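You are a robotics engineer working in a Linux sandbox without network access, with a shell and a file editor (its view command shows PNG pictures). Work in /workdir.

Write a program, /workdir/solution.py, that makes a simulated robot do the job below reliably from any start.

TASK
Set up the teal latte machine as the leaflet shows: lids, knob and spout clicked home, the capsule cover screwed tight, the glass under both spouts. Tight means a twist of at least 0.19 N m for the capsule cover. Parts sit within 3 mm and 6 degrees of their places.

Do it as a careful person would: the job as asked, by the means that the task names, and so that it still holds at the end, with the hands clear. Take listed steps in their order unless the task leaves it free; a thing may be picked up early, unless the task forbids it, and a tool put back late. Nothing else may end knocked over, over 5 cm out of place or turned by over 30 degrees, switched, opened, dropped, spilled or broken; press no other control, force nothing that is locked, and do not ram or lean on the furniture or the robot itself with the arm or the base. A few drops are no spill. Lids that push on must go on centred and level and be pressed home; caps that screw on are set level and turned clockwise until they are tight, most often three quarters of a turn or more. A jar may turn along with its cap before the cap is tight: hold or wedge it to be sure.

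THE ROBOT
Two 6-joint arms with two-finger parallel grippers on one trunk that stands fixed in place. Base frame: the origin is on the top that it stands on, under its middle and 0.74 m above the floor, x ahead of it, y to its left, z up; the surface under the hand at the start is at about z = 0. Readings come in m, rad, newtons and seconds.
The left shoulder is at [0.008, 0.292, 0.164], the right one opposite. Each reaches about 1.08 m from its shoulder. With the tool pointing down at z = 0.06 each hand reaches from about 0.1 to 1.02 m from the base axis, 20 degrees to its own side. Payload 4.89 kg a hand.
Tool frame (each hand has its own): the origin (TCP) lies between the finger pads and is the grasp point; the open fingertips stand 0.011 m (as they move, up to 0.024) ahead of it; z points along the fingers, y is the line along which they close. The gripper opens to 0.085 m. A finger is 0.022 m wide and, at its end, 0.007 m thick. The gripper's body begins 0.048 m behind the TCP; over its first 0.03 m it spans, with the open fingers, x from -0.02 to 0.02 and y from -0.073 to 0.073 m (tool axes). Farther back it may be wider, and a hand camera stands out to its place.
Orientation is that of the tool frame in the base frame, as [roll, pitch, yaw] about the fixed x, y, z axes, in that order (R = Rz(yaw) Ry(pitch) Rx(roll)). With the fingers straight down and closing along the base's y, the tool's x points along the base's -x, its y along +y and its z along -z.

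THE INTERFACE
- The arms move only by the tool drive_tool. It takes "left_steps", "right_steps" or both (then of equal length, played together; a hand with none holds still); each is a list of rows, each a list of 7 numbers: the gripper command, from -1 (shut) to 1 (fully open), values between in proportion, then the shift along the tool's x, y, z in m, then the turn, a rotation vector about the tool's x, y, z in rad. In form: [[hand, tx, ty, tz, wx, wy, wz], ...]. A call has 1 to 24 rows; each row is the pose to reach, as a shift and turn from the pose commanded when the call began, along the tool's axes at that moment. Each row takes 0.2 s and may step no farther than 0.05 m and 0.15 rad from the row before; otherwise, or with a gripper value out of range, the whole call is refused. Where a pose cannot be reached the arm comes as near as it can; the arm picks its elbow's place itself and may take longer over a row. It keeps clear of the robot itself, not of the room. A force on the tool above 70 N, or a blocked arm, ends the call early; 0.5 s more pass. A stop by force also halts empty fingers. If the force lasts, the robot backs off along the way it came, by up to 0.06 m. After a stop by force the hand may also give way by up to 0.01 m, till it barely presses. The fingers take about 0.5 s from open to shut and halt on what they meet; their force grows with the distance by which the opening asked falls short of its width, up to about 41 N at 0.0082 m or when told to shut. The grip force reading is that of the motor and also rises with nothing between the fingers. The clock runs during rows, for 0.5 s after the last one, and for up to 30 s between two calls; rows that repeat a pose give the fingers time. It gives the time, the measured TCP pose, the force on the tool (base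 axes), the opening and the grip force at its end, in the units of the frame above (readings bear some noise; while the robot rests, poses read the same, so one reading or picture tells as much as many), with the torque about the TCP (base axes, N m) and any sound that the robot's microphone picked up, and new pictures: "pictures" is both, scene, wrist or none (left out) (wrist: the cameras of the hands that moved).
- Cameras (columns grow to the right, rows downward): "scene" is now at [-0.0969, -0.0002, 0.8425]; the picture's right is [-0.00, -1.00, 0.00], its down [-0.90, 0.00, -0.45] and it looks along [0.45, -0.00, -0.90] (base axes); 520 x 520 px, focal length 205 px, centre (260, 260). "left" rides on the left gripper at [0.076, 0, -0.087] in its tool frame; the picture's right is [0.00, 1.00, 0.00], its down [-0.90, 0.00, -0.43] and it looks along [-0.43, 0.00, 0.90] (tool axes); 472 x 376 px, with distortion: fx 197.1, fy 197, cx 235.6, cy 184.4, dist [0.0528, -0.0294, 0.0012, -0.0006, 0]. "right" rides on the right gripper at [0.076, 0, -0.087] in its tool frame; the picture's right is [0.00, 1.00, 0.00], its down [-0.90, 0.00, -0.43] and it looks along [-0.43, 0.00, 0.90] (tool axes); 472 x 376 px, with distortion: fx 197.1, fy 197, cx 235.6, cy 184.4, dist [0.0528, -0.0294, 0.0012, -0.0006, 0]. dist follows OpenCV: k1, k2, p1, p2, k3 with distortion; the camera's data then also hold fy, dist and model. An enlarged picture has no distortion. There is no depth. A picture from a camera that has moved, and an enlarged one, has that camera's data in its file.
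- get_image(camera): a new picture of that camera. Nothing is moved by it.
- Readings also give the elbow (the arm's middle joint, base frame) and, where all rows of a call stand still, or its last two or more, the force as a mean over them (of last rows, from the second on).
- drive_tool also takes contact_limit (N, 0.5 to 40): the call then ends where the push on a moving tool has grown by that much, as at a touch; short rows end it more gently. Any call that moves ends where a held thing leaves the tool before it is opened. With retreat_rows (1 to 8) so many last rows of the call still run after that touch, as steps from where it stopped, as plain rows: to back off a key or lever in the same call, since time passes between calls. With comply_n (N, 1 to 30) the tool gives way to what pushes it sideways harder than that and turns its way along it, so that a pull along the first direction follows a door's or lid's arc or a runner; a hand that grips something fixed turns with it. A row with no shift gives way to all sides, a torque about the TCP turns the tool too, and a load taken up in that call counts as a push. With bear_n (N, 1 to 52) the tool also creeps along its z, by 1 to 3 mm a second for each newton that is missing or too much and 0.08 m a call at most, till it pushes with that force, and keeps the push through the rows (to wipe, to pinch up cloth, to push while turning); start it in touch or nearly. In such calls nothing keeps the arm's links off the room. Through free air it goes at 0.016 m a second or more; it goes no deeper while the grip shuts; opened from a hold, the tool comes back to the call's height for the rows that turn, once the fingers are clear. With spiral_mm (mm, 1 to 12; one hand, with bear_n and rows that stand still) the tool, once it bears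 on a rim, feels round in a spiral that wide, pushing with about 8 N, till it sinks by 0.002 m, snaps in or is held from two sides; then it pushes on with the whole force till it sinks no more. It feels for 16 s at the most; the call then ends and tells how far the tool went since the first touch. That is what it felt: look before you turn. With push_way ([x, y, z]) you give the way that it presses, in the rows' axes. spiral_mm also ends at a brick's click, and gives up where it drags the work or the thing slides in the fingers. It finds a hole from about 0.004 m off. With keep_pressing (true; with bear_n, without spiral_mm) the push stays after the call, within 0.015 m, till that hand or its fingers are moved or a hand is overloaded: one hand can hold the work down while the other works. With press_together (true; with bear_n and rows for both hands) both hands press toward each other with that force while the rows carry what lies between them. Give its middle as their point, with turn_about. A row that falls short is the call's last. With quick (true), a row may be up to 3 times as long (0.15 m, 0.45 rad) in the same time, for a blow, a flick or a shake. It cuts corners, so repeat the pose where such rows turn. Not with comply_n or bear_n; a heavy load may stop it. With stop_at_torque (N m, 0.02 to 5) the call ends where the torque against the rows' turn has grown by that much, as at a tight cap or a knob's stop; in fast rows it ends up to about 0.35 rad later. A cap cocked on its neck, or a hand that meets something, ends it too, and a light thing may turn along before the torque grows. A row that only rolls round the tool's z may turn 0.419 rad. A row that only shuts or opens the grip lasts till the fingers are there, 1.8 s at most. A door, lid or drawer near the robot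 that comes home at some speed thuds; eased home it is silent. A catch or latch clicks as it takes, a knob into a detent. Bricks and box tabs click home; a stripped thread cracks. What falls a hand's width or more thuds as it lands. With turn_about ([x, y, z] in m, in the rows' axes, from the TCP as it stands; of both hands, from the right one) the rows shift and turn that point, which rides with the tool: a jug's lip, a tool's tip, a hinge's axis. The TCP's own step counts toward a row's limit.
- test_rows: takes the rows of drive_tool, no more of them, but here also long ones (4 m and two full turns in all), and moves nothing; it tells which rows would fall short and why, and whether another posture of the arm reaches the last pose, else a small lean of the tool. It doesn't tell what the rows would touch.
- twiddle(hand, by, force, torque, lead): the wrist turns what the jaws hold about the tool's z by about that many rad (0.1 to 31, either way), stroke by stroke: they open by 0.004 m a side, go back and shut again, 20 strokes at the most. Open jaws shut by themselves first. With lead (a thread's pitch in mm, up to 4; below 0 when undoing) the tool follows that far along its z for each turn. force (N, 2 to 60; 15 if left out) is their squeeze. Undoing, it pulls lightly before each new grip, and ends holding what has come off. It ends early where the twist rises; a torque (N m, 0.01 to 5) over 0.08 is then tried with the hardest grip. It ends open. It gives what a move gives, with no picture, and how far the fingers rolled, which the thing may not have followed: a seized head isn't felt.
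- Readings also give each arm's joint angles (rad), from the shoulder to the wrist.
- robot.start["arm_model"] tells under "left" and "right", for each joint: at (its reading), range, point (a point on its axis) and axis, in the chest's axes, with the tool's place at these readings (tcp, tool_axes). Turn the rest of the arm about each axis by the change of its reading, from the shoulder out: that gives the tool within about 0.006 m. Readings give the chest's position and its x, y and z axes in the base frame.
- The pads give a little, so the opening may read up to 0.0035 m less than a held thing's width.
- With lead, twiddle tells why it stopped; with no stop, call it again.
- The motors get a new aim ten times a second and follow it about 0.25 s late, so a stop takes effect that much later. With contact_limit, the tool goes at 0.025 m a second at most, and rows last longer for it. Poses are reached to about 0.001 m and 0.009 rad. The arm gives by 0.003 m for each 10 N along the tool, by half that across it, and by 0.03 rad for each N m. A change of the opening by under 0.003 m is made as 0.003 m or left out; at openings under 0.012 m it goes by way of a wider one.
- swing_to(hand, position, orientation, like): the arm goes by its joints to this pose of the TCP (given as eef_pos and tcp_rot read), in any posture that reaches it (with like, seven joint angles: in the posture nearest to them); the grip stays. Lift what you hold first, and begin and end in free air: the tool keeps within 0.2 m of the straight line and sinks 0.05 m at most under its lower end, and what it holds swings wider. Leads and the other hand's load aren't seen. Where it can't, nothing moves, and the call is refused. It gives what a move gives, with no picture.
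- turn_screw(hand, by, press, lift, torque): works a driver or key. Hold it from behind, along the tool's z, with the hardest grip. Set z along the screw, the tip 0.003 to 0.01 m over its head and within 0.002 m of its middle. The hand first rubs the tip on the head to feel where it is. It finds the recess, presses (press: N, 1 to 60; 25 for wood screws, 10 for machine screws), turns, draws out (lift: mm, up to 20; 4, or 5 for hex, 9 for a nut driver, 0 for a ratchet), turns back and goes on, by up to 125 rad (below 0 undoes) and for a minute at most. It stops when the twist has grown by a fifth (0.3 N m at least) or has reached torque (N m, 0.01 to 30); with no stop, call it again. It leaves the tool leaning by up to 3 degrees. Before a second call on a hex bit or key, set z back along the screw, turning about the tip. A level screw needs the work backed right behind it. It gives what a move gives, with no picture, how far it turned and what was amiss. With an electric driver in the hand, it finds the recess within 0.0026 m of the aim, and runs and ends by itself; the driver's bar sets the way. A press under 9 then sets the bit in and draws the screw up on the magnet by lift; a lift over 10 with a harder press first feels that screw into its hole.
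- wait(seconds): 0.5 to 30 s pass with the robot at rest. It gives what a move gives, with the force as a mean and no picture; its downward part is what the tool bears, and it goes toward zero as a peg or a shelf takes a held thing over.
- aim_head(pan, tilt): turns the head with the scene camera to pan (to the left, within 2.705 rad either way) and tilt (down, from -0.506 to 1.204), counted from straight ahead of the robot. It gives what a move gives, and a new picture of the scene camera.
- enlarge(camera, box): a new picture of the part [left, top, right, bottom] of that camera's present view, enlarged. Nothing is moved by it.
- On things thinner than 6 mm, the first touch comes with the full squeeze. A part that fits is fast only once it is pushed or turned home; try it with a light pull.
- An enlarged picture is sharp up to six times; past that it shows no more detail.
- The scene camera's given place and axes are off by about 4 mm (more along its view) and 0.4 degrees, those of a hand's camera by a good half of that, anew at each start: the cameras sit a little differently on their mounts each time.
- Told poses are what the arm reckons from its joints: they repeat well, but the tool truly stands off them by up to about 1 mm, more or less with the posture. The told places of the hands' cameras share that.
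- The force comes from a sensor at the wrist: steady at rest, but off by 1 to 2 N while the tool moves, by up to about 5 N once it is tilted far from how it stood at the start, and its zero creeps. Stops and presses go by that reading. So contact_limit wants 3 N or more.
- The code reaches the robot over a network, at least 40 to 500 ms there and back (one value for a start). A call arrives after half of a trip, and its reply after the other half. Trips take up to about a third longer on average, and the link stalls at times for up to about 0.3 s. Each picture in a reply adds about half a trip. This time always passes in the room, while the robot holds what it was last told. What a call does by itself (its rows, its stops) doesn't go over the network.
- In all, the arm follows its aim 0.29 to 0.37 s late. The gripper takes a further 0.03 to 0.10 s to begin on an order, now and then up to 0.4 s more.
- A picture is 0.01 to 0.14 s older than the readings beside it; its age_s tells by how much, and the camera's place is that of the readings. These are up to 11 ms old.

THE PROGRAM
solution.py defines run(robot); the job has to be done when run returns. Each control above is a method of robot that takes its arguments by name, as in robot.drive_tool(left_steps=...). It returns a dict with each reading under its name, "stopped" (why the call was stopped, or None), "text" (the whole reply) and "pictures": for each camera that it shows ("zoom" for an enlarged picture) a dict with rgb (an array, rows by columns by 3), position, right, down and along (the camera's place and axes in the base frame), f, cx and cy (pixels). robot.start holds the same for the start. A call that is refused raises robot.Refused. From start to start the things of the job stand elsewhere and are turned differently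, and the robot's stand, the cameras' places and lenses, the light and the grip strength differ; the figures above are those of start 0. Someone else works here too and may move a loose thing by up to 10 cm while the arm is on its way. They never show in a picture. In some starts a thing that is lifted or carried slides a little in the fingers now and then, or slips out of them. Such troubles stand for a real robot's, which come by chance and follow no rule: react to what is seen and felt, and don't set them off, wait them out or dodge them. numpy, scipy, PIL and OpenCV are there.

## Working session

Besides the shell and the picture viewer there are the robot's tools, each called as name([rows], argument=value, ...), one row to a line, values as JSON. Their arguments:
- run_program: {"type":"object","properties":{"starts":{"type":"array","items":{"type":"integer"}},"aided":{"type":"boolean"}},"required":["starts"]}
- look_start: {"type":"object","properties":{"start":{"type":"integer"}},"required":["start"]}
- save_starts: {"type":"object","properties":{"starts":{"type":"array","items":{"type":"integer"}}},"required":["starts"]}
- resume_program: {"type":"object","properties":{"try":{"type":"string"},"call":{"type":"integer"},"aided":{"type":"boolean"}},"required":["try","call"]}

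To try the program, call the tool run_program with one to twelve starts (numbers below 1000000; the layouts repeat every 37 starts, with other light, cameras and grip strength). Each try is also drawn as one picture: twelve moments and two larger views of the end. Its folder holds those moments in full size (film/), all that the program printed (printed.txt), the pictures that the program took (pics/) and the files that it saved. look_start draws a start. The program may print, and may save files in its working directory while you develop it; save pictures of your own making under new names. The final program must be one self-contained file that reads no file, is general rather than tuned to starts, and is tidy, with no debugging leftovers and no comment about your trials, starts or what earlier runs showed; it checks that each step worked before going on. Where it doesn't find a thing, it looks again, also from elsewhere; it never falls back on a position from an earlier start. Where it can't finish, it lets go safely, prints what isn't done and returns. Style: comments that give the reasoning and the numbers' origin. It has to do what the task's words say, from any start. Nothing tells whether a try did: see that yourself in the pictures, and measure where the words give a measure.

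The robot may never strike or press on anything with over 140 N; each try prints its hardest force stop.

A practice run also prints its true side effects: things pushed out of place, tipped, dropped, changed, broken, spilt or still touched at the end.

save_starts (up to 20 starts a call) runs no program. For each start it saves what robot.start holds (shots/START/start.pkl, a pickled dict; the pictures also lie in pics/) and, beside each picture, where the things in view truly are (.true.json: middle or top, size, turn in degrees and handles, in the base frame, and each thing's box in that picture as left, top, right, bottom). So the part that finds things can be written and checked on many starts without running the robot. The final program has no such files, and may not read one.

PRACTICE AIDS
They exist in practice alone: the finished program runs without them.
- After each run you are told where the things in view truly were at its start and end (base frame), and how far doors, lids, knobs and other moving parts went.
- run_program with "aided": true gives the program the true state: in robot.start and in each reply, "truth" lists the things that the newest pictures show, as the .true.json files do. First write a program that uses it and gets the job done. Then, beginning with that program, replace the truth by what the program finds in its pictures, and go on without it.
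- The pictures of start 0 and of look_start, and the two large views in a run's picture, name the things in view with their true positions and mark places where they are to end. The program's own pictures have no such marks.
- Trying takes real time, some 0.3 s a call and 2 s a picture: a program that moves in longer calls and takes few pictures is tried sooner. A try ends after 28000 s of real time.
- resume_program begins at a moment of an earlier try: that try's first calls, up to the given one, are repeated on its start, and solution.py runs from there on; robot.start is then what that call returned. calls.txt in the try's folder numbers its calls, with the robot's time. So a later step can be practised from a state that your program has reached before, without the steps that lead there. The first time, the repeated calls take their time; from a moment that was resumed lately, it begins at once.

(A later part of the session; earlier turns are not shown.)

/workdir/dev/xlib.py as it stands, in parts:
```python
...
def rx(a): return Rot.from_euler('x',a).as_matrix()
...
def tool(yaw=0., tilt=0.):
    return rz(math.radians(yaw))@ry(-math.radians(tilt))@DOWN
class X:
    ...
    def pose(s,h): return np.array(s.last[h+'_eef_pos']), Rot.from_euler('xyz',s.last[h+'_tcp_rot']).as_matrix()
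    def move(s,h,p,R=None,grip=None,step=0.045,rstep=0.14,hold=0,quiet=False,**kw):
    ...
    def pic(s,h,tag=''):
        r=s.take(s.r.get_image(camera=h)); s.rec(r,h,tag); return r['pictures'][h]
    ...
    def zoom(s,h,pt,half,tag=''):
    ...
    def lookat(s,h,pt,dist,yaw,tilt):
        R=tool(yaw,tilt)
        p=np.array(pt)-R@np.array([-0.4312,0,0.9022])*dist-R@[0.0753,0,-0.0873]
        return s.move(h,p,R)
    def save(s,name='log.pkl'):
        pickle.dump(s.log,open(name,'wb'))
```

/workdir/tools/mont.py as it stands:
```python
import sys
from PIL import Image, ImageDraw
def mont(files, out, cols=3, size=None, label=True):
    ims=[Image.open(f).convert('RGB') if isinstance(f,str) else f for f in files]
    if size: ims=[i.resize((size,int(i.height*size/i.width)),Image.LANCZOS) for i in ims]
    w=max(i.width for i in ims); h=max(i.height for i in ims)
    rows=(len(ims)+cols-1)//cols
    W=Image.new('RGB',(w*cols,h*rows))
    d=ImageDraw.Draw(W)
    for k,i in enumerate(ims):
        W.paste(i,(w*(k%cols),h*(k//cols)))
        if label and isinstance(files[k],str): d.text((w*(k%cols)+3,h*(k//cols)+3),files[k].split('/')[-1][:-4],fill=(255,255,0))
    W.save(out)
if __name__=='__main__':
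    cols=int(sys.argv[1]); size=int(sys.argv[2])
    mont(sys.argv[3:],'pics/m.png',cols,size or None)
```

View /workdir/pics/m.png

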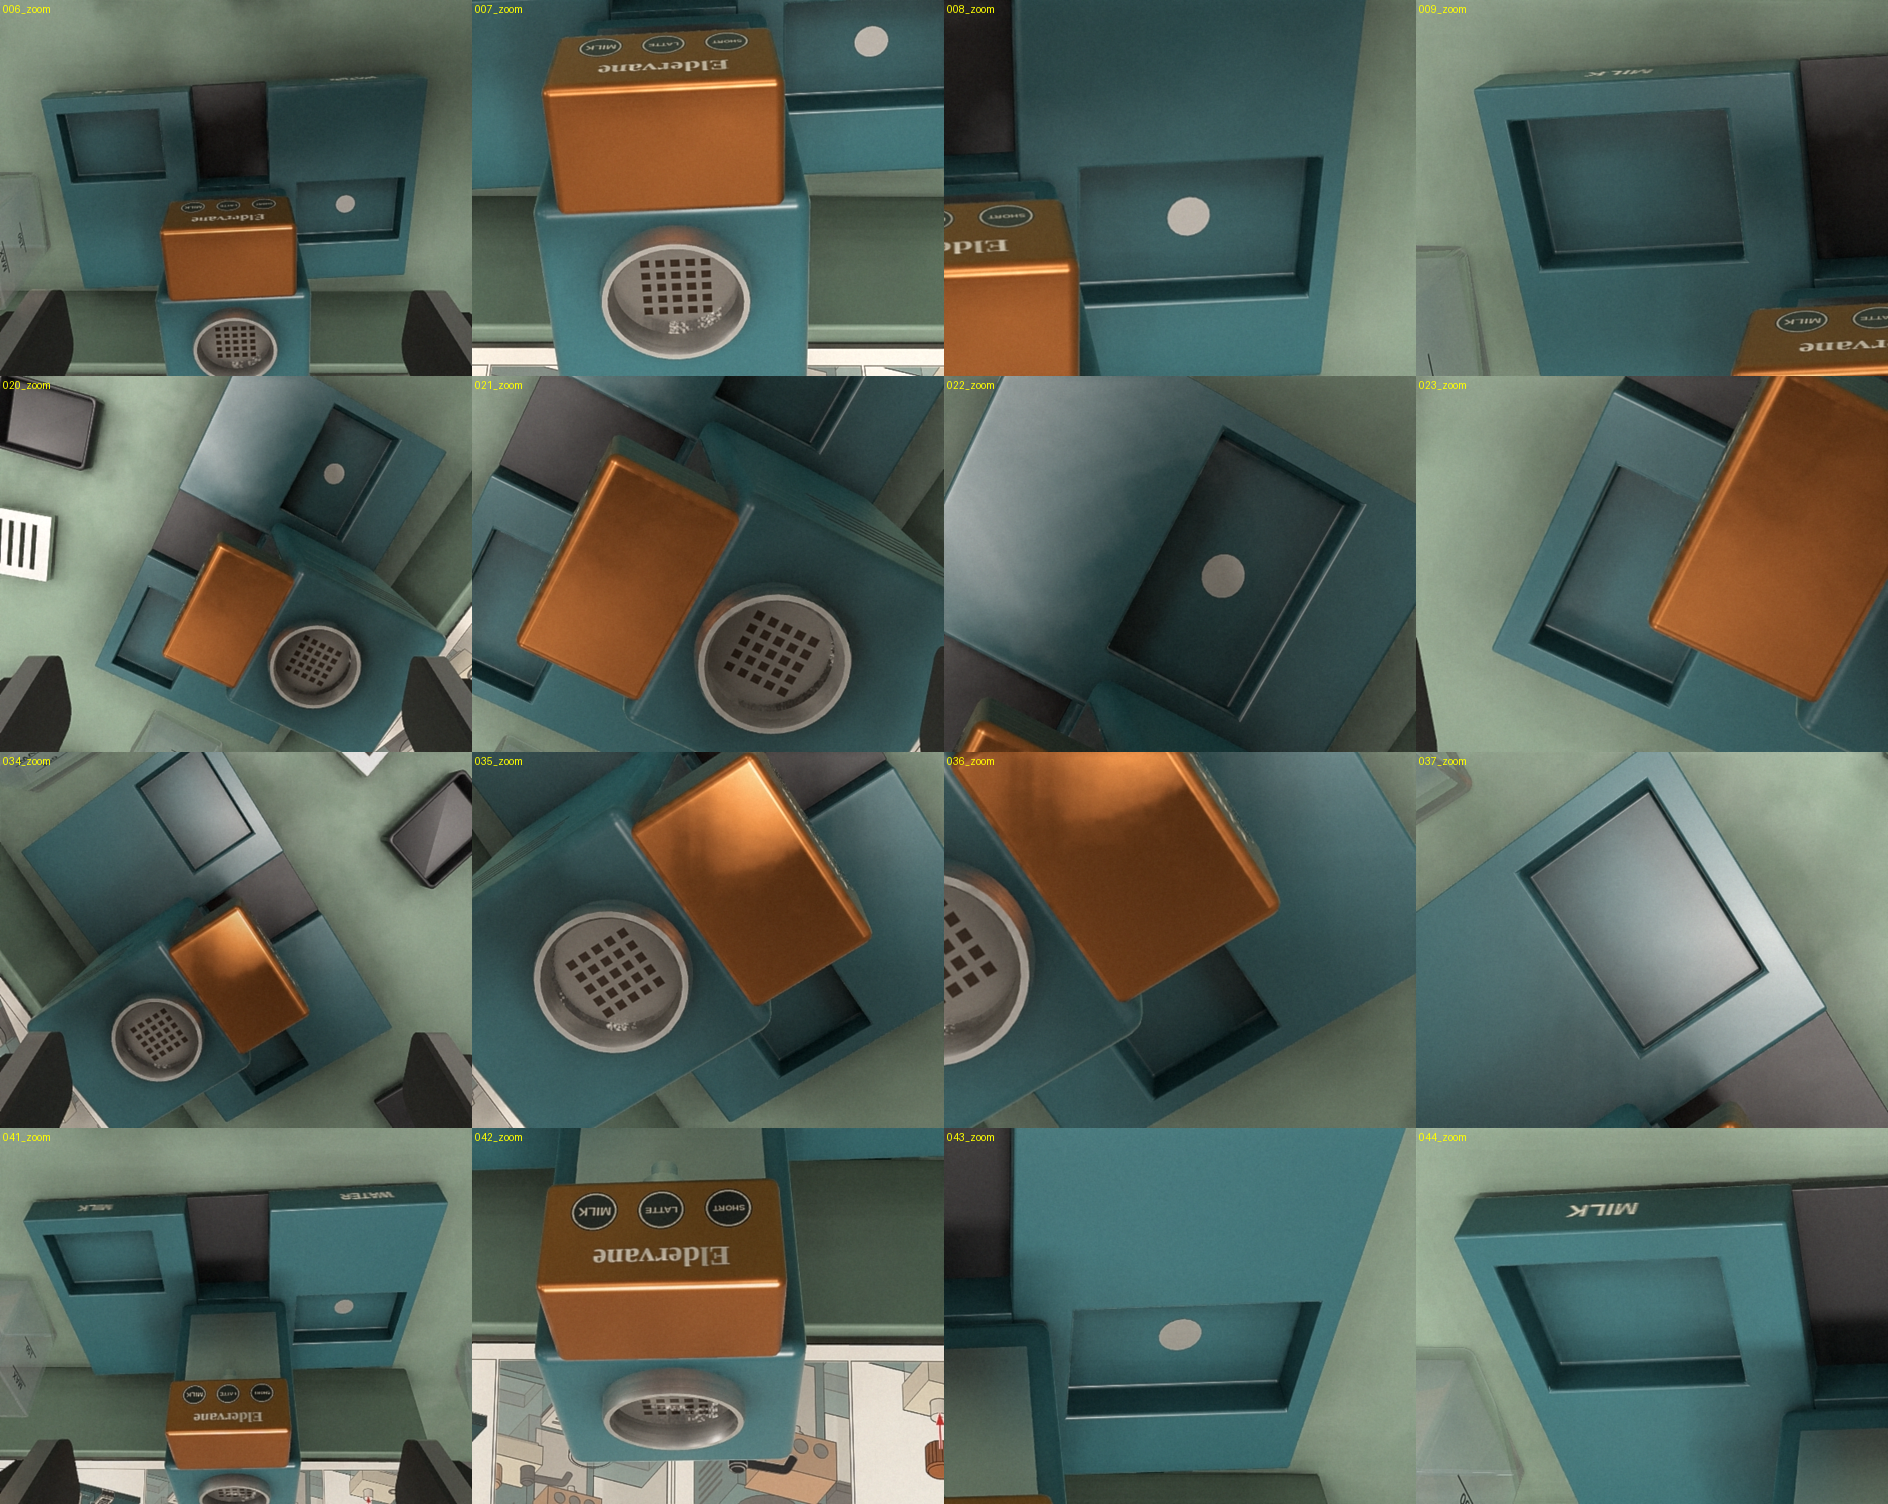

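```bash
cd /workdir; cat > dev/e2.py <<'EOF'
def tip(w): return 0.024-0.0572*(1-math.sqrt(1-((w/2-0.005)/0.0572)**2))
def G(w): return float(np.clip(w/0.0425-1,-1,1))
def wrap(a,p=180): return (a+p/2)%p-p/2
def run(robot):
    x=X(robot); x.scene=robot.start['pictures']['scene']
    x.extra=lambda r:[l for l in r['text'].split('\n') if not l.startswith(('left','right','time','chest','head pan'))]
    T=dict(x.truth)
    x.move('left',[0.33,0.3,0.33],tool(0)); x.move('right',[0.33,-0.3,0.33],tool(0))
    # fingertip reach at several openings
    x.move('left',[0.26,0.2,0.05],tool(0))
    for w in (0.085,0.07,0.056,0.04,0.028,0.012,0.0):
        x.move('left',[0.26,0.2,tip(w)+0.008],tool(0),grip=G(w),hold=3)
        r=x.move('left',[0.26,0.2,tip(w)-0.006],tool(0),contact_limit=4,step=0.001)
        print('TIP',w,r['left_gripper_width'],r['left_eef_pos'],r['left_contact_force'],tip(w))
        x.move('left',[0.26,0.2,0.035],tool(0))
    x.move('left',[0.26,0.2,0.3],tool(0),grip=1)
    jobs=[('left','small drip tray',0.056,0.008,90),('left','drip grid',0.056,0.006,90),('left','tall water tank',0.054,0.115,0),
      ('left','water tank lid',0.01,0.016,0),('left','capsule cover',0.01,0.036,0),
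      ('right','short milk container',0.054,0.075,0),('right','frothing lid',0.055,0.016,0),('right','suction tube',0.016,0.121,0),
      ('right','milk spout',0.014,0.042,0),('right','froth knob',0.028,0.010,None),('right','purple coffee capsule',0.025,0.012,None)]
    for h,n,w,tz,dy in jobs:
        o='right' if h=='left' else 'left'; sg=1 if h=='left' else -1
        t=T[n]; c=np.array(t['centre']); yaw=0 if dy is None else wrap(t['yaw']+dy)
        print('=====',n,t,yaw)
        x.move(o,[0.33,-sg*0.33,0.33],tool(0))
        top=t['foot_top_z'][1]; half=max(t['size'])*0.7+0.005
        if n=='milk spout':
            a=math.radians(t['yaw']); c=c+0.024*np.array([math.cos(a),math.sin(a),0])
        x.move(h,[c[0],c[1],0.3],tool(yaw))
        x.move(h,[c[0],c[1],top+0.1],tool(yaw))
        x.zoom(h,t['centre'],half,n+':top')
        x.move(h,[c[0],c[1],top+0.04],tool(yaw))
        x.zoom(h,t['centre'],half,n+':top')
        x.move(h,[c[0],c[1],top+0.04],tool(yaw),grip=G(w+0.02),hold=2)
        z=tz+tip(w)
        x.move(h,[c[0],c[1],z+0.008],tool(yaw)); x.move(h,[c[0],c[1],z],tool(yaw))
        x.move(h,[c[0],c[1],z],tool(yaw),grip=G(w-0.004),hold=3)
        p0=x.pose(h)[0]
        x.move(h,[c[0],c[1],z+0.05],tool(yaw),step=0.015)
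        x.move(h,[c[0],c[1],0.36],tool(yaw))
        S=np.array([0.28,sg*0.08,0.36]); off=np.array([0,0,z-t['centre'][2]])
        x.move(h,S,tool(0))
        x.pic(h,n+':held')
        x.lookat(o,S-off,0.22,sg*90,64.5)
        x.zoom(o,S-off,half,n+':side0')
        x.move(h,S,tool(90))
        x.zoom(o,S-off,half,n+':side90')
        R=rx(-sg*0.6)@tool(90)
        x.move(h,S,R)
        x.zoom(o,S+R[:,2]*off[2],half,n+':under')
        x.move(o,[0.33,-sg*0.33,0.33],tool(0))
        x.move(h,[c[0],c[1],0.36],tool(yaw))
        x.move(h,p0+[0,0,0.045],tool(yaw))
        x.move(h,p0+[0,0,0.03],tool(yaw))
        x.move(h,p0-[0,0,0.002],tool(yaw),contact_limit=5,step=0.004)
        x.move(h,x.pose(h)[0],tool(yaw),grip=G(w+0.02),hold=3)
        x.move(h,[c[0],c[1],0.3],tool(yaw))
        x.grip[h]=1
        x.save()
EOF
cat dev/xlib.py dev/e2.py > solution.py
```

```text
(no output)
```

run_program(starts=[5], aided=true)

```text
start 5: the program ran to its end; ended at 594 s after 322 calls; force stops 0; side effects: none; picture: runs/004_start5/film.png
truly, at the start (base frame, m): teal latte machine middle [0.407, 0.072, 0.092], turned -87.0 degrees; small drip tray middle [0.209, 0.085, 0.012], turned 105.0 degrees; drip grid middle [0.217, -0.019, 0.007], turned -70.0 degrees; tall water tank middle [0.49, 0.337, 0.07], turned 102.0 degrees; purple coffee capsule middle [0.263, -0.261, 0.013], turned -55.0 degrees; short milk container middle [0.435, -0.127, 0.048], turned 0.0 degrees; suction tube middle [0.381, -0.293, 0.069], turned -71.0 degrees; water tank lid middle [0.315, 0.303, 0.013], turned -174.0 degrees; capsule cover middle [0.149, 0.175, 0.023], turned 159.0 degrees; frothing lid middle [0.157, -0.109, 0.015], turned -13.0 degrees; froth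 knob middle [0.282, -0.139, 0.011], turned -66.0 degrees; milk spout middle [0.358, -0.224, 0.038], turned -71.0 degrees; leaflet middle [0.624, 0.03, 0.233], turned -90.0 degrees; letter d middle [0.443, -0.446, 0.038], turned -90.0 degrees; letter e middle [0.443, -0.492, 0.038], turned -90.0 degrees; drying block middle [0.366, -0.249, 0.018], turned -71.0 degrees
truly, at the end (base frame, m): teal latte machine middle [0.407, 0.072, 0.092], turned -87.0 degrees; small drip tray middle [0.21, 0.084, 0.012], turned 105.0 degrees; drip grid middle [0.218, -0.019, 0.007], turned -70.0 degrees; tall water tank middle [0.49, 0.336, 0.07], turned 102.0 degrees; purple coffee capsule middle [0.263, -0.262, 0.013], turned -54.0 degrees; short milk container middle [0.435, -0.127, 0.048], turned 0.0 degrees; suction tube middle [0.381, -0.293, 0.069], turned -71.0 degrees; latte glass middle [0.136, 0.315, 0.038], turned -4.0 degrees; water tank lid middle [0.317, 0.303, 0.013], turned -174.0 degrees; capsule cover middle [0.15, 0.174, 0.023], turned 159.0 degrees; frothing lid middle [0.157, -0.109, 0.015], turned -13.0 degrees; froth knob middle [0.282, -0.139, 0.011], turned -66.0 degrees; milk spout middle [0.357, -0.224, 0.038], turned -70.0 degrees; drying block middle [0.366, -0.249, 0.018], turned -71.0 degrees; letter h middle [0.387, -0.446, 0.038], turned -90.0 degrees; letter d middle [0.443, -0.446, 0.038], turned -90.0 degrees
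51 ff 0.1 stop=None []
t=559.0 right ->[ 0.263  -0.261   0.0355] err [ 0.1 -0.6  0.5] rot [0.09 0.23 0.38] F [-0.6, -0.5, 0.9] M [0.07, -0.09, 0.01] w 0.0259 ff 28.5 stop=None []
t=560.8 right ->[ 0.263  -0.261   0.0855] err [-0.3  0.2 -0.8] rot [ 0.09 -0.29 -0.09] F [-1.0, -0.5, 0.4] M [0.06, -0.14, 0.01] w 0.0259 ff 28.6 stop=None []
t=563.2 right ->[ 0.263 -0.261  0.36 ] err [-0.4  1.2  0.5] rot [-0.44 -0.23 -0.09] F [-0.9, -0.7, 0.3] M [0.11, -0.15, 0.03] w 0.0259 ff 29.2 stop=None []
t=565.4 right ->[ 0.28 -0.08  0.36] err [0.2 0.5 0. ] rot [ 0.21 -0.   -0.09] F [-0.9, -1.1, 0.6] M [0.13, -0.16, 0.03] w 0.0259 ff 28.4 stop=None []
t=569.6 left ->[0.28   0.0288 0.3677] err [ 1.1 -0.5 -0.2] rot [0.21 0.11 0.35] F [2.4, 0.3, 1.1] M [0.07, 0.25, -0.34] w 0.0851 ff 0.2 stop=None []
t=573.5 right ->[ 0.28 -0.08  0.36] err [0.4 0.4 0.3] rot [ 0.    0.21 -0.01] F [-1.1, -0.2, 0.6] M [0.04, -0.17, 0.03] w 0.0259 ff 28.9 stop=None []
t=576.0 right ->[ 0.28 -0.08  0.36] err [-0.1 -0.5  0.4] rot [ 0.   -0.17  0.1 ] F [-1.9, -0.2, 0.5] M [-0.04, -0.24, -0.17] w 0.0259 ff 28.8 stop=None []
t=580.4 left ->[0.33 0.33 0.33] err [ 0.4  0.2 -0.7] rot [-0.32 -0.    0.09] F [0.0, -0.1, 0.7] M [-0.02, 0.02, 0.01] w 0.0851 ff 0.0 stop=None []
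t=583.8 right ->[ 0.263 -0.261  0.36 ] err [ 0.5 -0.1 -0.3] rot [0.21 0.29 0.02] F [-1.5, -0.6, 0.2] M [0.08, -0.21, 0.02] w 0.0259 ff 29.1 stop=None []
t=586.2 right ->[ 0.2631 -0.2616  0.081 ] err [-0.5 -0.3 -0.2] rot [0.21 0.11 0.15] F [-1.6, -0.7, 0.8] M [0.1, -0.26, 0.03] w 0.0259 ff 28.5 stop=None []
t=587.4 right ->[ 0.2631 -0.2616  0.066 ] err [ 0.   0.  -0.1] rot [-0.26 -0.4   0.09] F [-1.4, -0.6, 0.6] M [0.1, -0.21, 0.05] w 0.0259 ff 28.2 stop=None []
t=590.3 right ->[ 0.2631 -0.2616  0.034 ] err [ 0.3 -0.1  1.1] rot [-0.32  0.11  0.09] F [-0.9, -0.8, 1.0] M [0.12, -0.16, 0.03] w 0.0259 ff 28.1 stop=stopped in row 8 (right hand): the force on the tool changed by as much as was asked; the commanded pose now lies on the row's line, as far along as the tool got ["stopped in row 8 (right hand): the force on the tool changed by as much as was asked; the commanded pose now lies on the row's line, as far along as the tool got"]
t=592.1 right ->[ 0.2634 -0.2617  0.0351] err [-0.1 -0.1  0. ] rot [ 0.21  0.11 -0.44] F [-1.5, -1.0, 1.0] M [0.14, -0.26, 0.04] w 0.0448 ff 0.0 stop=None []
t=594.3 right ->[ 0.263 -0.261  0.3  ] err [-0.3 -0.5  0. ] rot [0.32 0.   0.09] F [-1.4, -0.4, 0.4] M [0.06, -0.21, 0.01] w 0.0448 ff 0.0 stop=None []
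```

```bash
cd /workdir; grep -E "TIP|=====" runs/004_start5/printed.txt | cut -c1-200; grep -v "stop=None" runs/004_start5/printed.txt | grep '^t=' | cut -c1-190; cat > tools/showlog.py <<'EOF'
import sys,pickle,re
from PIL import Image, ImageDraw
sys.path.insert(0,'tools')
from mont import mont
L=pickle.load(open(sys.argv[1],'rb')); pat=sys.argv[2]; cols=int(sys.argv[3]) if len(sys.argv)>3 else 4; size=int(sys.argv[4]) if len(sys.argv)>4 else None
ims=[]
for i,p in enumerate(L):
    if re.search(pat,p['tag']):
        im=Image.fromarray(p['rgb']); ImageDraw.Draw(im).text((3,3),f"{i} {p['tag']}",fill=(255,255,0)); ims.append(im)
mont(ims,'pics/m.png',cols,size)
EOF
python3 tools/showlog.py runs/004_start5/log.pkl '(tray|grid|water tank|cover).*:(side|under|top)' 5 400
```

```text
TIP 0.085 0.0851 [0.2607, 0.1997, 0.0107] [-0.3, 0.0, 1.7] 0.0099924761966711
TIP 0.07 0.0703 [0.2606, 0.1997, 0.0162] [0.2, 0.0, 1.3] 0.01550154001671816
TIP 0.056 0.0562 [0.2604, 0.2, 0.0196] [-0.1, -0.2, 0.6] 0.01917212999296477
TIP 0.04 0.0403 [0.2603, 0.1997, 0.0225] [-0.2, 0.4, 0.9] 0.02199818837606901
TIP 0.028 0.0285 [0.2598, 0.1999, 0.0234] [-0.5, -0.5, 0.0] 0.0232875207457364
TIP 0.012 0.0126 [0.2597, 0.1996, 0.0242] [-0.4, -0.1, 0.9] 0.02399125807324053
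TIP 0.0 0.0 [0.2602, 0.1997, 0.024] [0.3, 0.1, 1.1] 0.0237810494813846
===== small drip tray {'name': 'small drip tray', 'centre': [0.209, 0.085, 0.012], 'size': [0.056, 0.074, 0.024], 'yaw': 105.0, 'tilt': 0, 'foot_top_z': [0.0, 0.024]} 15.0
===== drip grid {'name': 'drip grid', 'centre': [0.217, -0.019, 0.007], 'size': [0.056, 0.074, 0.014], 'yaw': -70.0, 'tilt': 0, 'foot_top_z': [0.0, 0.014]} 20.0
===== tall water tank {'name': 'tall water tank', 'centre': [0.49, 0.337, 0.07], 'size': [0.085, 0.054, 0.14], 'yaw': 102.0, 'tilt': 0, 'foot_top_z': [0.0, 0.14]} -78.0
===== water tank lid {'name': 'water tank lid', 'centre': [0.315, 0.303, 0.013], 'size': [0.086, 0.055, 0.026], 'yaw': -174.0, 'tilt': 0, 'foot_top_z': [0.0, 0.026]} 6.0
===== capsule cover {'name': 'capsule cover', 'centre': [0.149, 0.175, 0.023], 'size': [0.055, 0.055, 0.046], 'yaw': 159.0, 'tilt': 0, 'foot_top_z': [0.0, 0.046]} -21.0
===== short milk container {'name': 'short milk container', 'centre': [0.435, -0.127, 0.048], 'size': [0.075, 0.054, 0.095], 'yaw': 0.0, 'tilt': 0, 'foot_top_z': [0.0, 0.095]} 0.0
===== frothing lid {'name': 'frothing lid', 'centre': [0.157, -0.109, 0.015], 'size': [0.076, 0.055, 0.03], 'yaw': -13.0, 'tilt': 0, 'foot_top_z': [0.0, 0.03]} -13.0
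===== suction tube {'name': 'suction tube', 'centre': [0.381, -0.293, 0.069], 'size': [0.016, 0.016, 0.125], 'yaw': -71.0, 'tilt': 0, 'foot_top_z': [0.006, 0.131]} -71.0
===== milk spout {'name': 'milk spout', 'centre': [0.358, -0.224, 0.038], 'size': [0.064, 0.016, 0.03], 'yaw': -71.0, 'tilt': 3, 'foot_top_z': [0.022, 0.055]} -71.0
===== froth knob {'name': 'froth knob', 'centre': [0.282, -0.139, 0.011], 'size': [0.028, 0.028, 0.022], 'yaw': -66.0, 'tilt': 0, 'foot_top_z': [0.0, 0.022]} 0
===== purple coffee capsule {'name': 'purple coffee capsule', 'centre': [0.263, -0.261, 0.013], 'size': [0.037, 0.037, 0.026], 'yaw': -55.0, 'tilt': 0, 'foot_top_z': [0.0, 0.026]} 0
t=11.4 left ->[0.26  0.2   0.004] err [ 0.7 -0.3  6.7] rot [ 0.09 -0.06 -0.02] F [-0.3, 0.0, 1.7] M [-0.01, -0.05, 0.01] w 0.0851 ff 0.2 stop=stopped in row 10 (left hand): the force on the 
t=17.6 left ->[0.26   0.2    0.0095] err [ 0.6 -0.3  6.7] rot [0.15 0.29 0.03] F [0.2, 0.0, 1.3] M [0.0, 0.05, 0.01] w 0.0703 ff 0.2 stop=stopped in row 12 (left hand): the force on the tool
t=23.4 left ->[0.26   0.2    0.0132] err [0.4 0.  6.4] rot [ 0.03 -0.11 -0.02] F [-0.1, -0.2, 0.6] M [0.0, -0.02, 0.0] w 0.0562 ff 0.0 stop=stopped in row 10 (left hand): the force on the to
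t=29.5 left ->[0.26  0.2   0.016] err [ 0.3 -0.3  6.5] rot [-0.03 -0.17  0.02] F [-0.2, 0.4, 0.9] M [-0.05, -0.04, 0.0] w 0.0403 ff 0.5 stop=stopped in row 11 (left hand): the force on the t
t=35.4 left ->[0.26   0.2    0.0173] err [-0.2 -0.1  6.1] rot [-0.03 -0.17 -0.02] F [-0.5, -0.5, 0.0] M [0.06, -0.06, 0.01] w 0.0285 ff 0.1 stop=stopped in row 10 (left hand): the force on t
t=41.5 left ->[0.26  0.2   0.018] err [-0.3 -0.4  6.2] rot [0.32 0.   0.03] F [-0.4, -0.1, 0.9] M [-0.03, -0.06, 0.02] w 0.0126 ff 0.0 stop=stopped in row 10 (left hand): the force on the to
t=47.6 left ->[0.26   0.2    0.0178] err [ 0.2 -0.3  6.2] rot [-0.21  0.   -0.02] F [0.3, 0.1, 1.1] M [-0.03, 0.06, 0.0] w 0.0 ff 31.8 stop=stopped in row 11 (left hand): the force on the to
t=94.3 left ->[0.2093 0.0847 0.0254] err [ 0.2 -0.3  2.2] rot [-0.03 -0.01 -0.13] F [-0.6, -0.6, 0.8] M [0.04, -0.12, 0.01] w 0.0559 ff 21.0 stop=stopped in row 8 (left hand): the force on t
t=142.5 left ->[ 0.2176 -0.0191  0.0235] err [0.4 0.  1.8] rot [0.05 0.14 0.2 ] F [0.7, -0.6, 1.2] M [0.07, 0.13, 0.02] w 0.0559 ff 25.9 stop=stopped in row 9 (left hand): the force on the t
t=194.5 left ->[0.4903 0.3362 0.1335] err [ 0.2 -0.4  2. ] rot [-0.02  0.09 -0.01] F [0.0, 0.3, 0.7] M [-0.03, 0.02, 0.01] w 0.054 ff 24.7 stop=stopped in row 8 (left hand): the force on the
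t=244.4 left ->[0.3158 0.3029 0.0382] err [ 1.  -0.2  1.4] rot [ 0.09  0.01 -0.41] F [-0.5, -0.6, 1.3] M [0.06, -0.05, -0.01] w 0.0118 ff 38.6 stop=stopped in row 8 (left hand): the force on
t=293.4 left ->[0.1497 0.1748 0.0579] err [ 0.4 -0.6  2. ] rot [-0.15 -0.13  0.17] F [0.1, 0.0, 1.5] M [0.03, 0.0, 0.03] w 0.01 ff 27.1 stop=stopped in row 9 (left hand): the force on the to
t=342.7 right ->[ 0.4351 -0.127   0.0935] err [-0.1  0.3  2.6] rot [-0.09  0.17 -0.32] F [-0.7, -0.3, 1.2] M [0.14, -0.27, 0.03] w 0.054 ff 24.7 stop=stopped in row 9 (right hand): the force
t=392.1 right ->[ 0.1577 -0.109   0.0339] err [-0.1  0.6  2.1] rot [-0.03  0.01  0.07] F [-1.1, -0.5, 0.5] M [0.11, -0.21, 0.03] w 0.0548 ff 23.6 stop=stopped in row 8 (right hand): the forc
t=493.0 right ->[ 0.3657 -0.2467  0.0642] err [0.  0.1 2. ] rot [0.04 0.23 0.21] F [-1.2, -0.9, 1.0] M [0.15, -0.24, 0.03] w 0.0159 ff 37.2 stop=stopped in row 8 (right hand): the force on t
t=542.0 right ->[ 0.2818 -0.1392  0.0314] err [0.4 0.4 1.9] rot [0.09 0.06 0.09] F [-1.2, -0.5, 0.4] M [0.09, -0.22, 0.03] w 0.0281 ff 21.1 stop=stopped in row 8 (right hand): the force on t
t=590.3 right ->[ 0.2631 -0.2616  0.034 ] err [ 0.3 -0.1  1.1] rot [-0.32  0.11  0.09] F [-0.9, -0.8, 1.0] M [0.12, -0.16, 0.03] w 0.0259 ff 28.1 stop=stopped in row 8 (right hand): the forc
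```

View /workdir/pics/m.png

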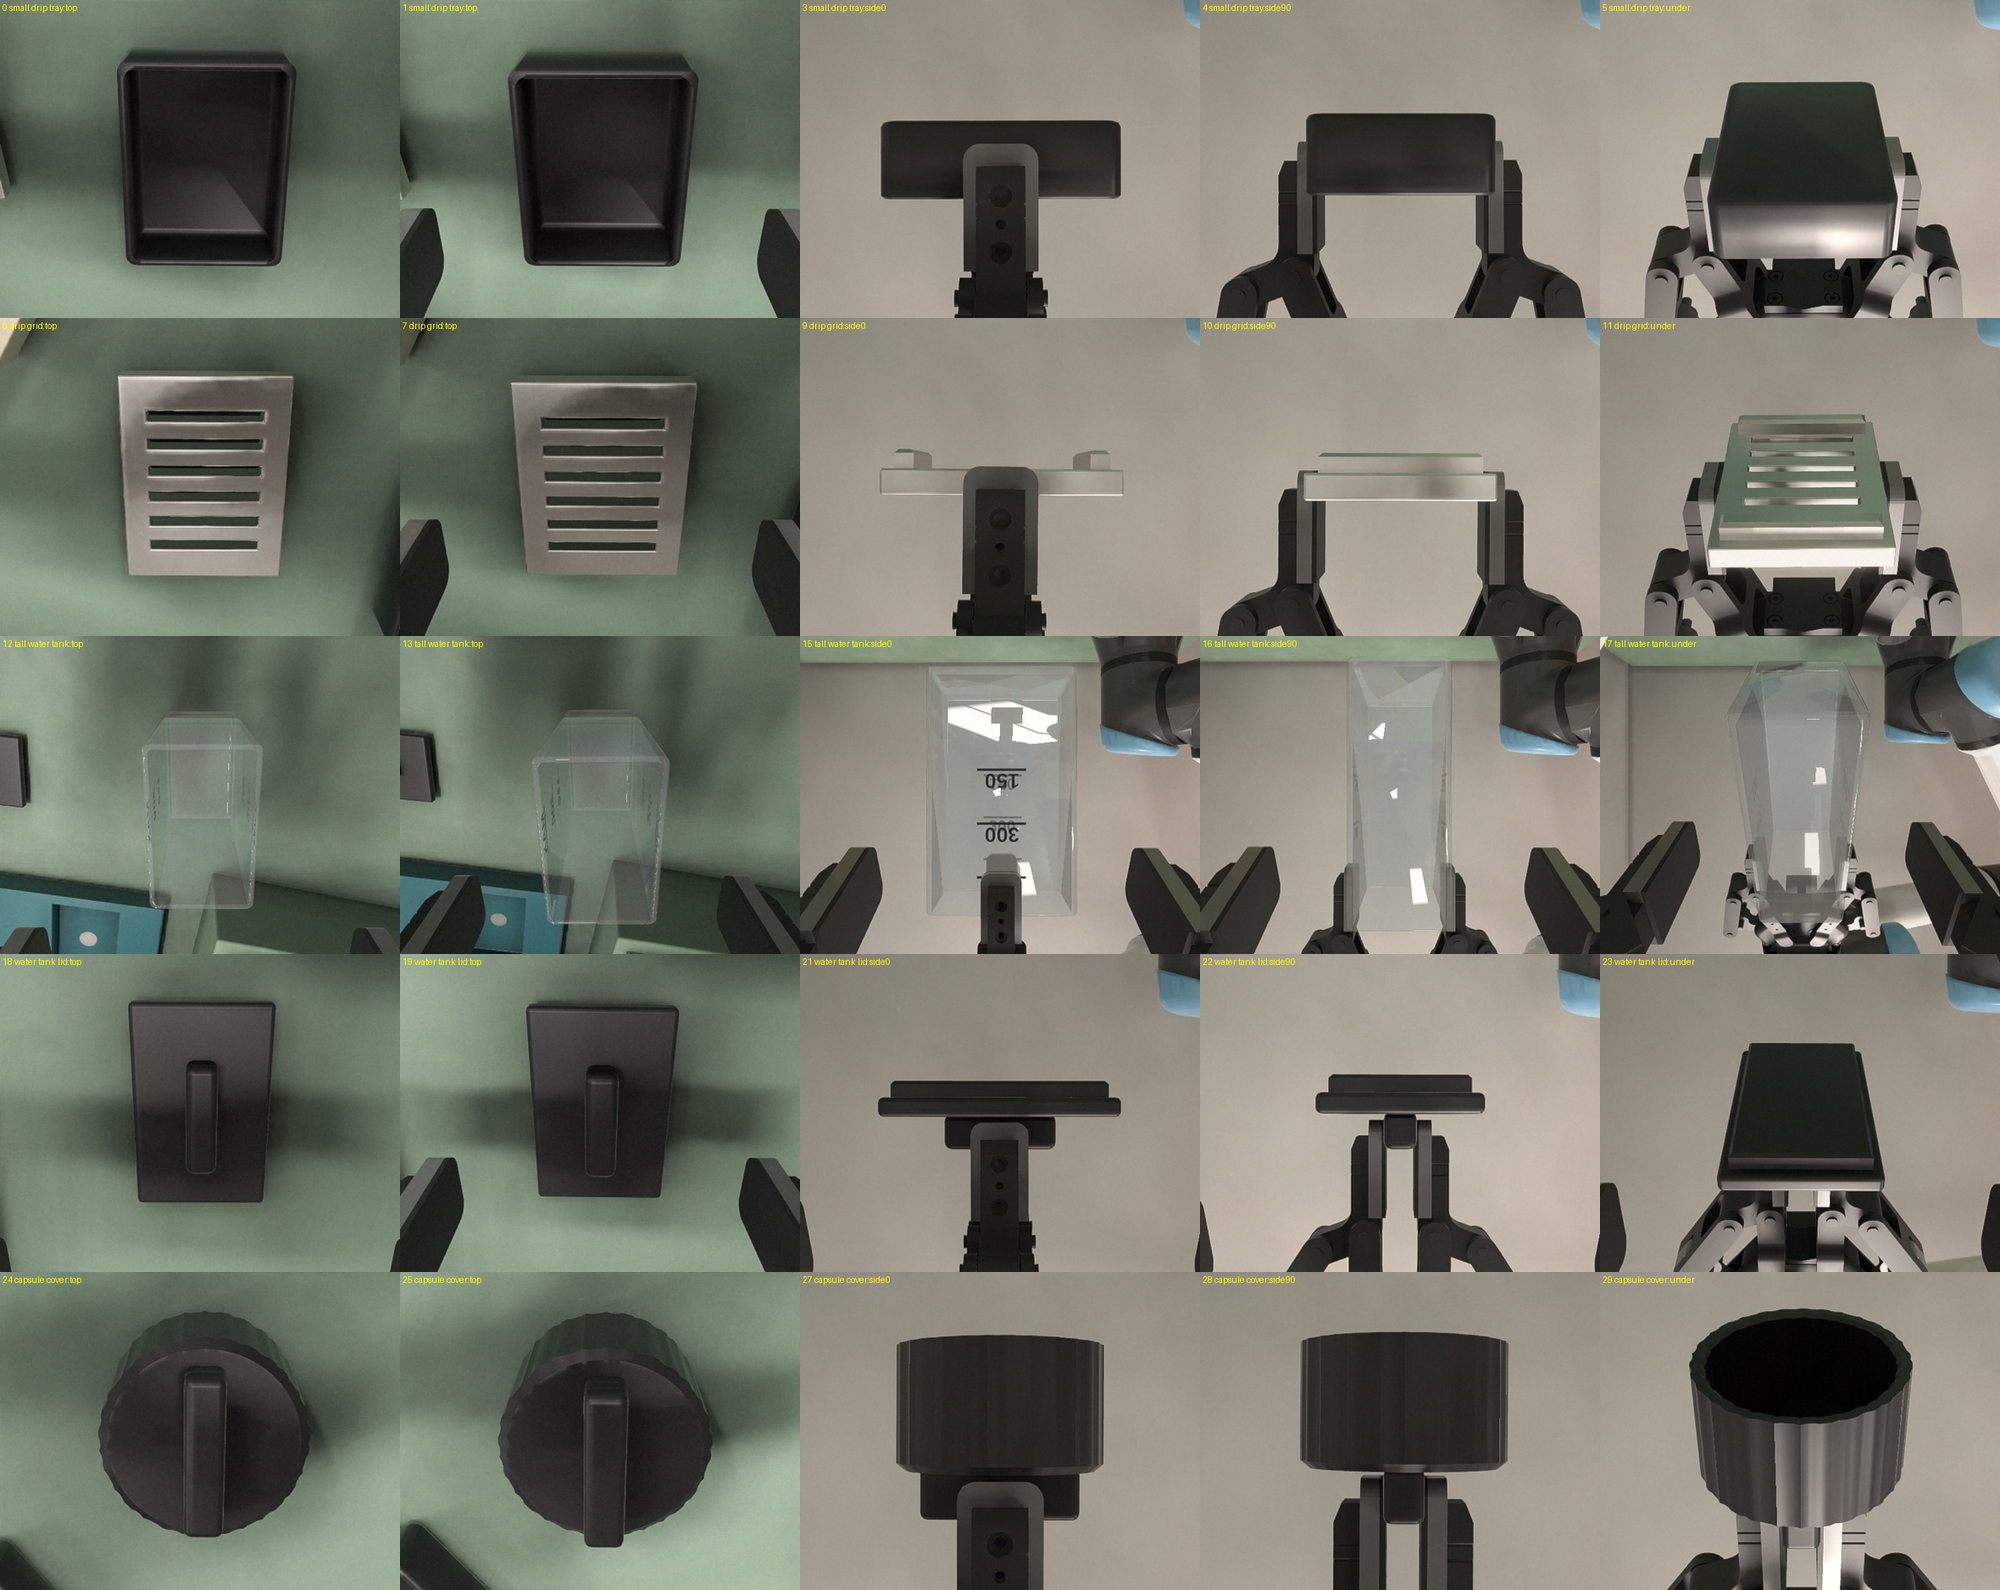

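```bash
cd /workdir; ls -la --time-style=full-iso runs/004_start5/ runs/004_start5/pics | head -16; python3 tools/showlog.py runs/004_start5/log.pkl '(milk|froth|tube|coffee).*:(side|under|top)' 5 400
```

```text
runs/004_start5/:
total 35684
drwxr-xr-x 4 agent agent     4096 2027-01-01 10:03:18.980732054 +0000 .
drwxr-xr-x 5 agent agent     4096 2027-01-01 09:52:50.304705537 +0000 ..
-rw-r--r-- 1 agent agent     7065 1970-01-01 00:00:00.000000000 +0000 calls.txt
drwxr-xr-x 2 agent agent     4096 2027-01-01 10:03:18.948732053 +0000 film
-rw-r--r-- 1 agent agent  1114975 1970-01-01 00:00:00.000000000 +0000 film.png
-rw-r--r-- 1 agent agent 35334104 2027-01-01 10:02:56.584731109 +0000 log.pkl
drwxr-xr-x 2 agent agent     4096 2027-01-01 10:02:39.658936467 +0000 pics
-rw-r--r-- 1 agent agent    46710 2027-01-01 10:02:56.556731108 +0000 printed.txt
-rw-r--r-- 1 agent agent     6462 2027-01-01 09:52:50.310860442 +0000 solution.py

runs/004_start5/pics:
total 15624
drwxr-xr-x 2 agent agent   4096 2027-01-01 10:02:39.658936467 +0000 .
drwxr-xr-x 4 agent agent   4096 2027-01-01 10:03:18.980732054 +0000 ..
```

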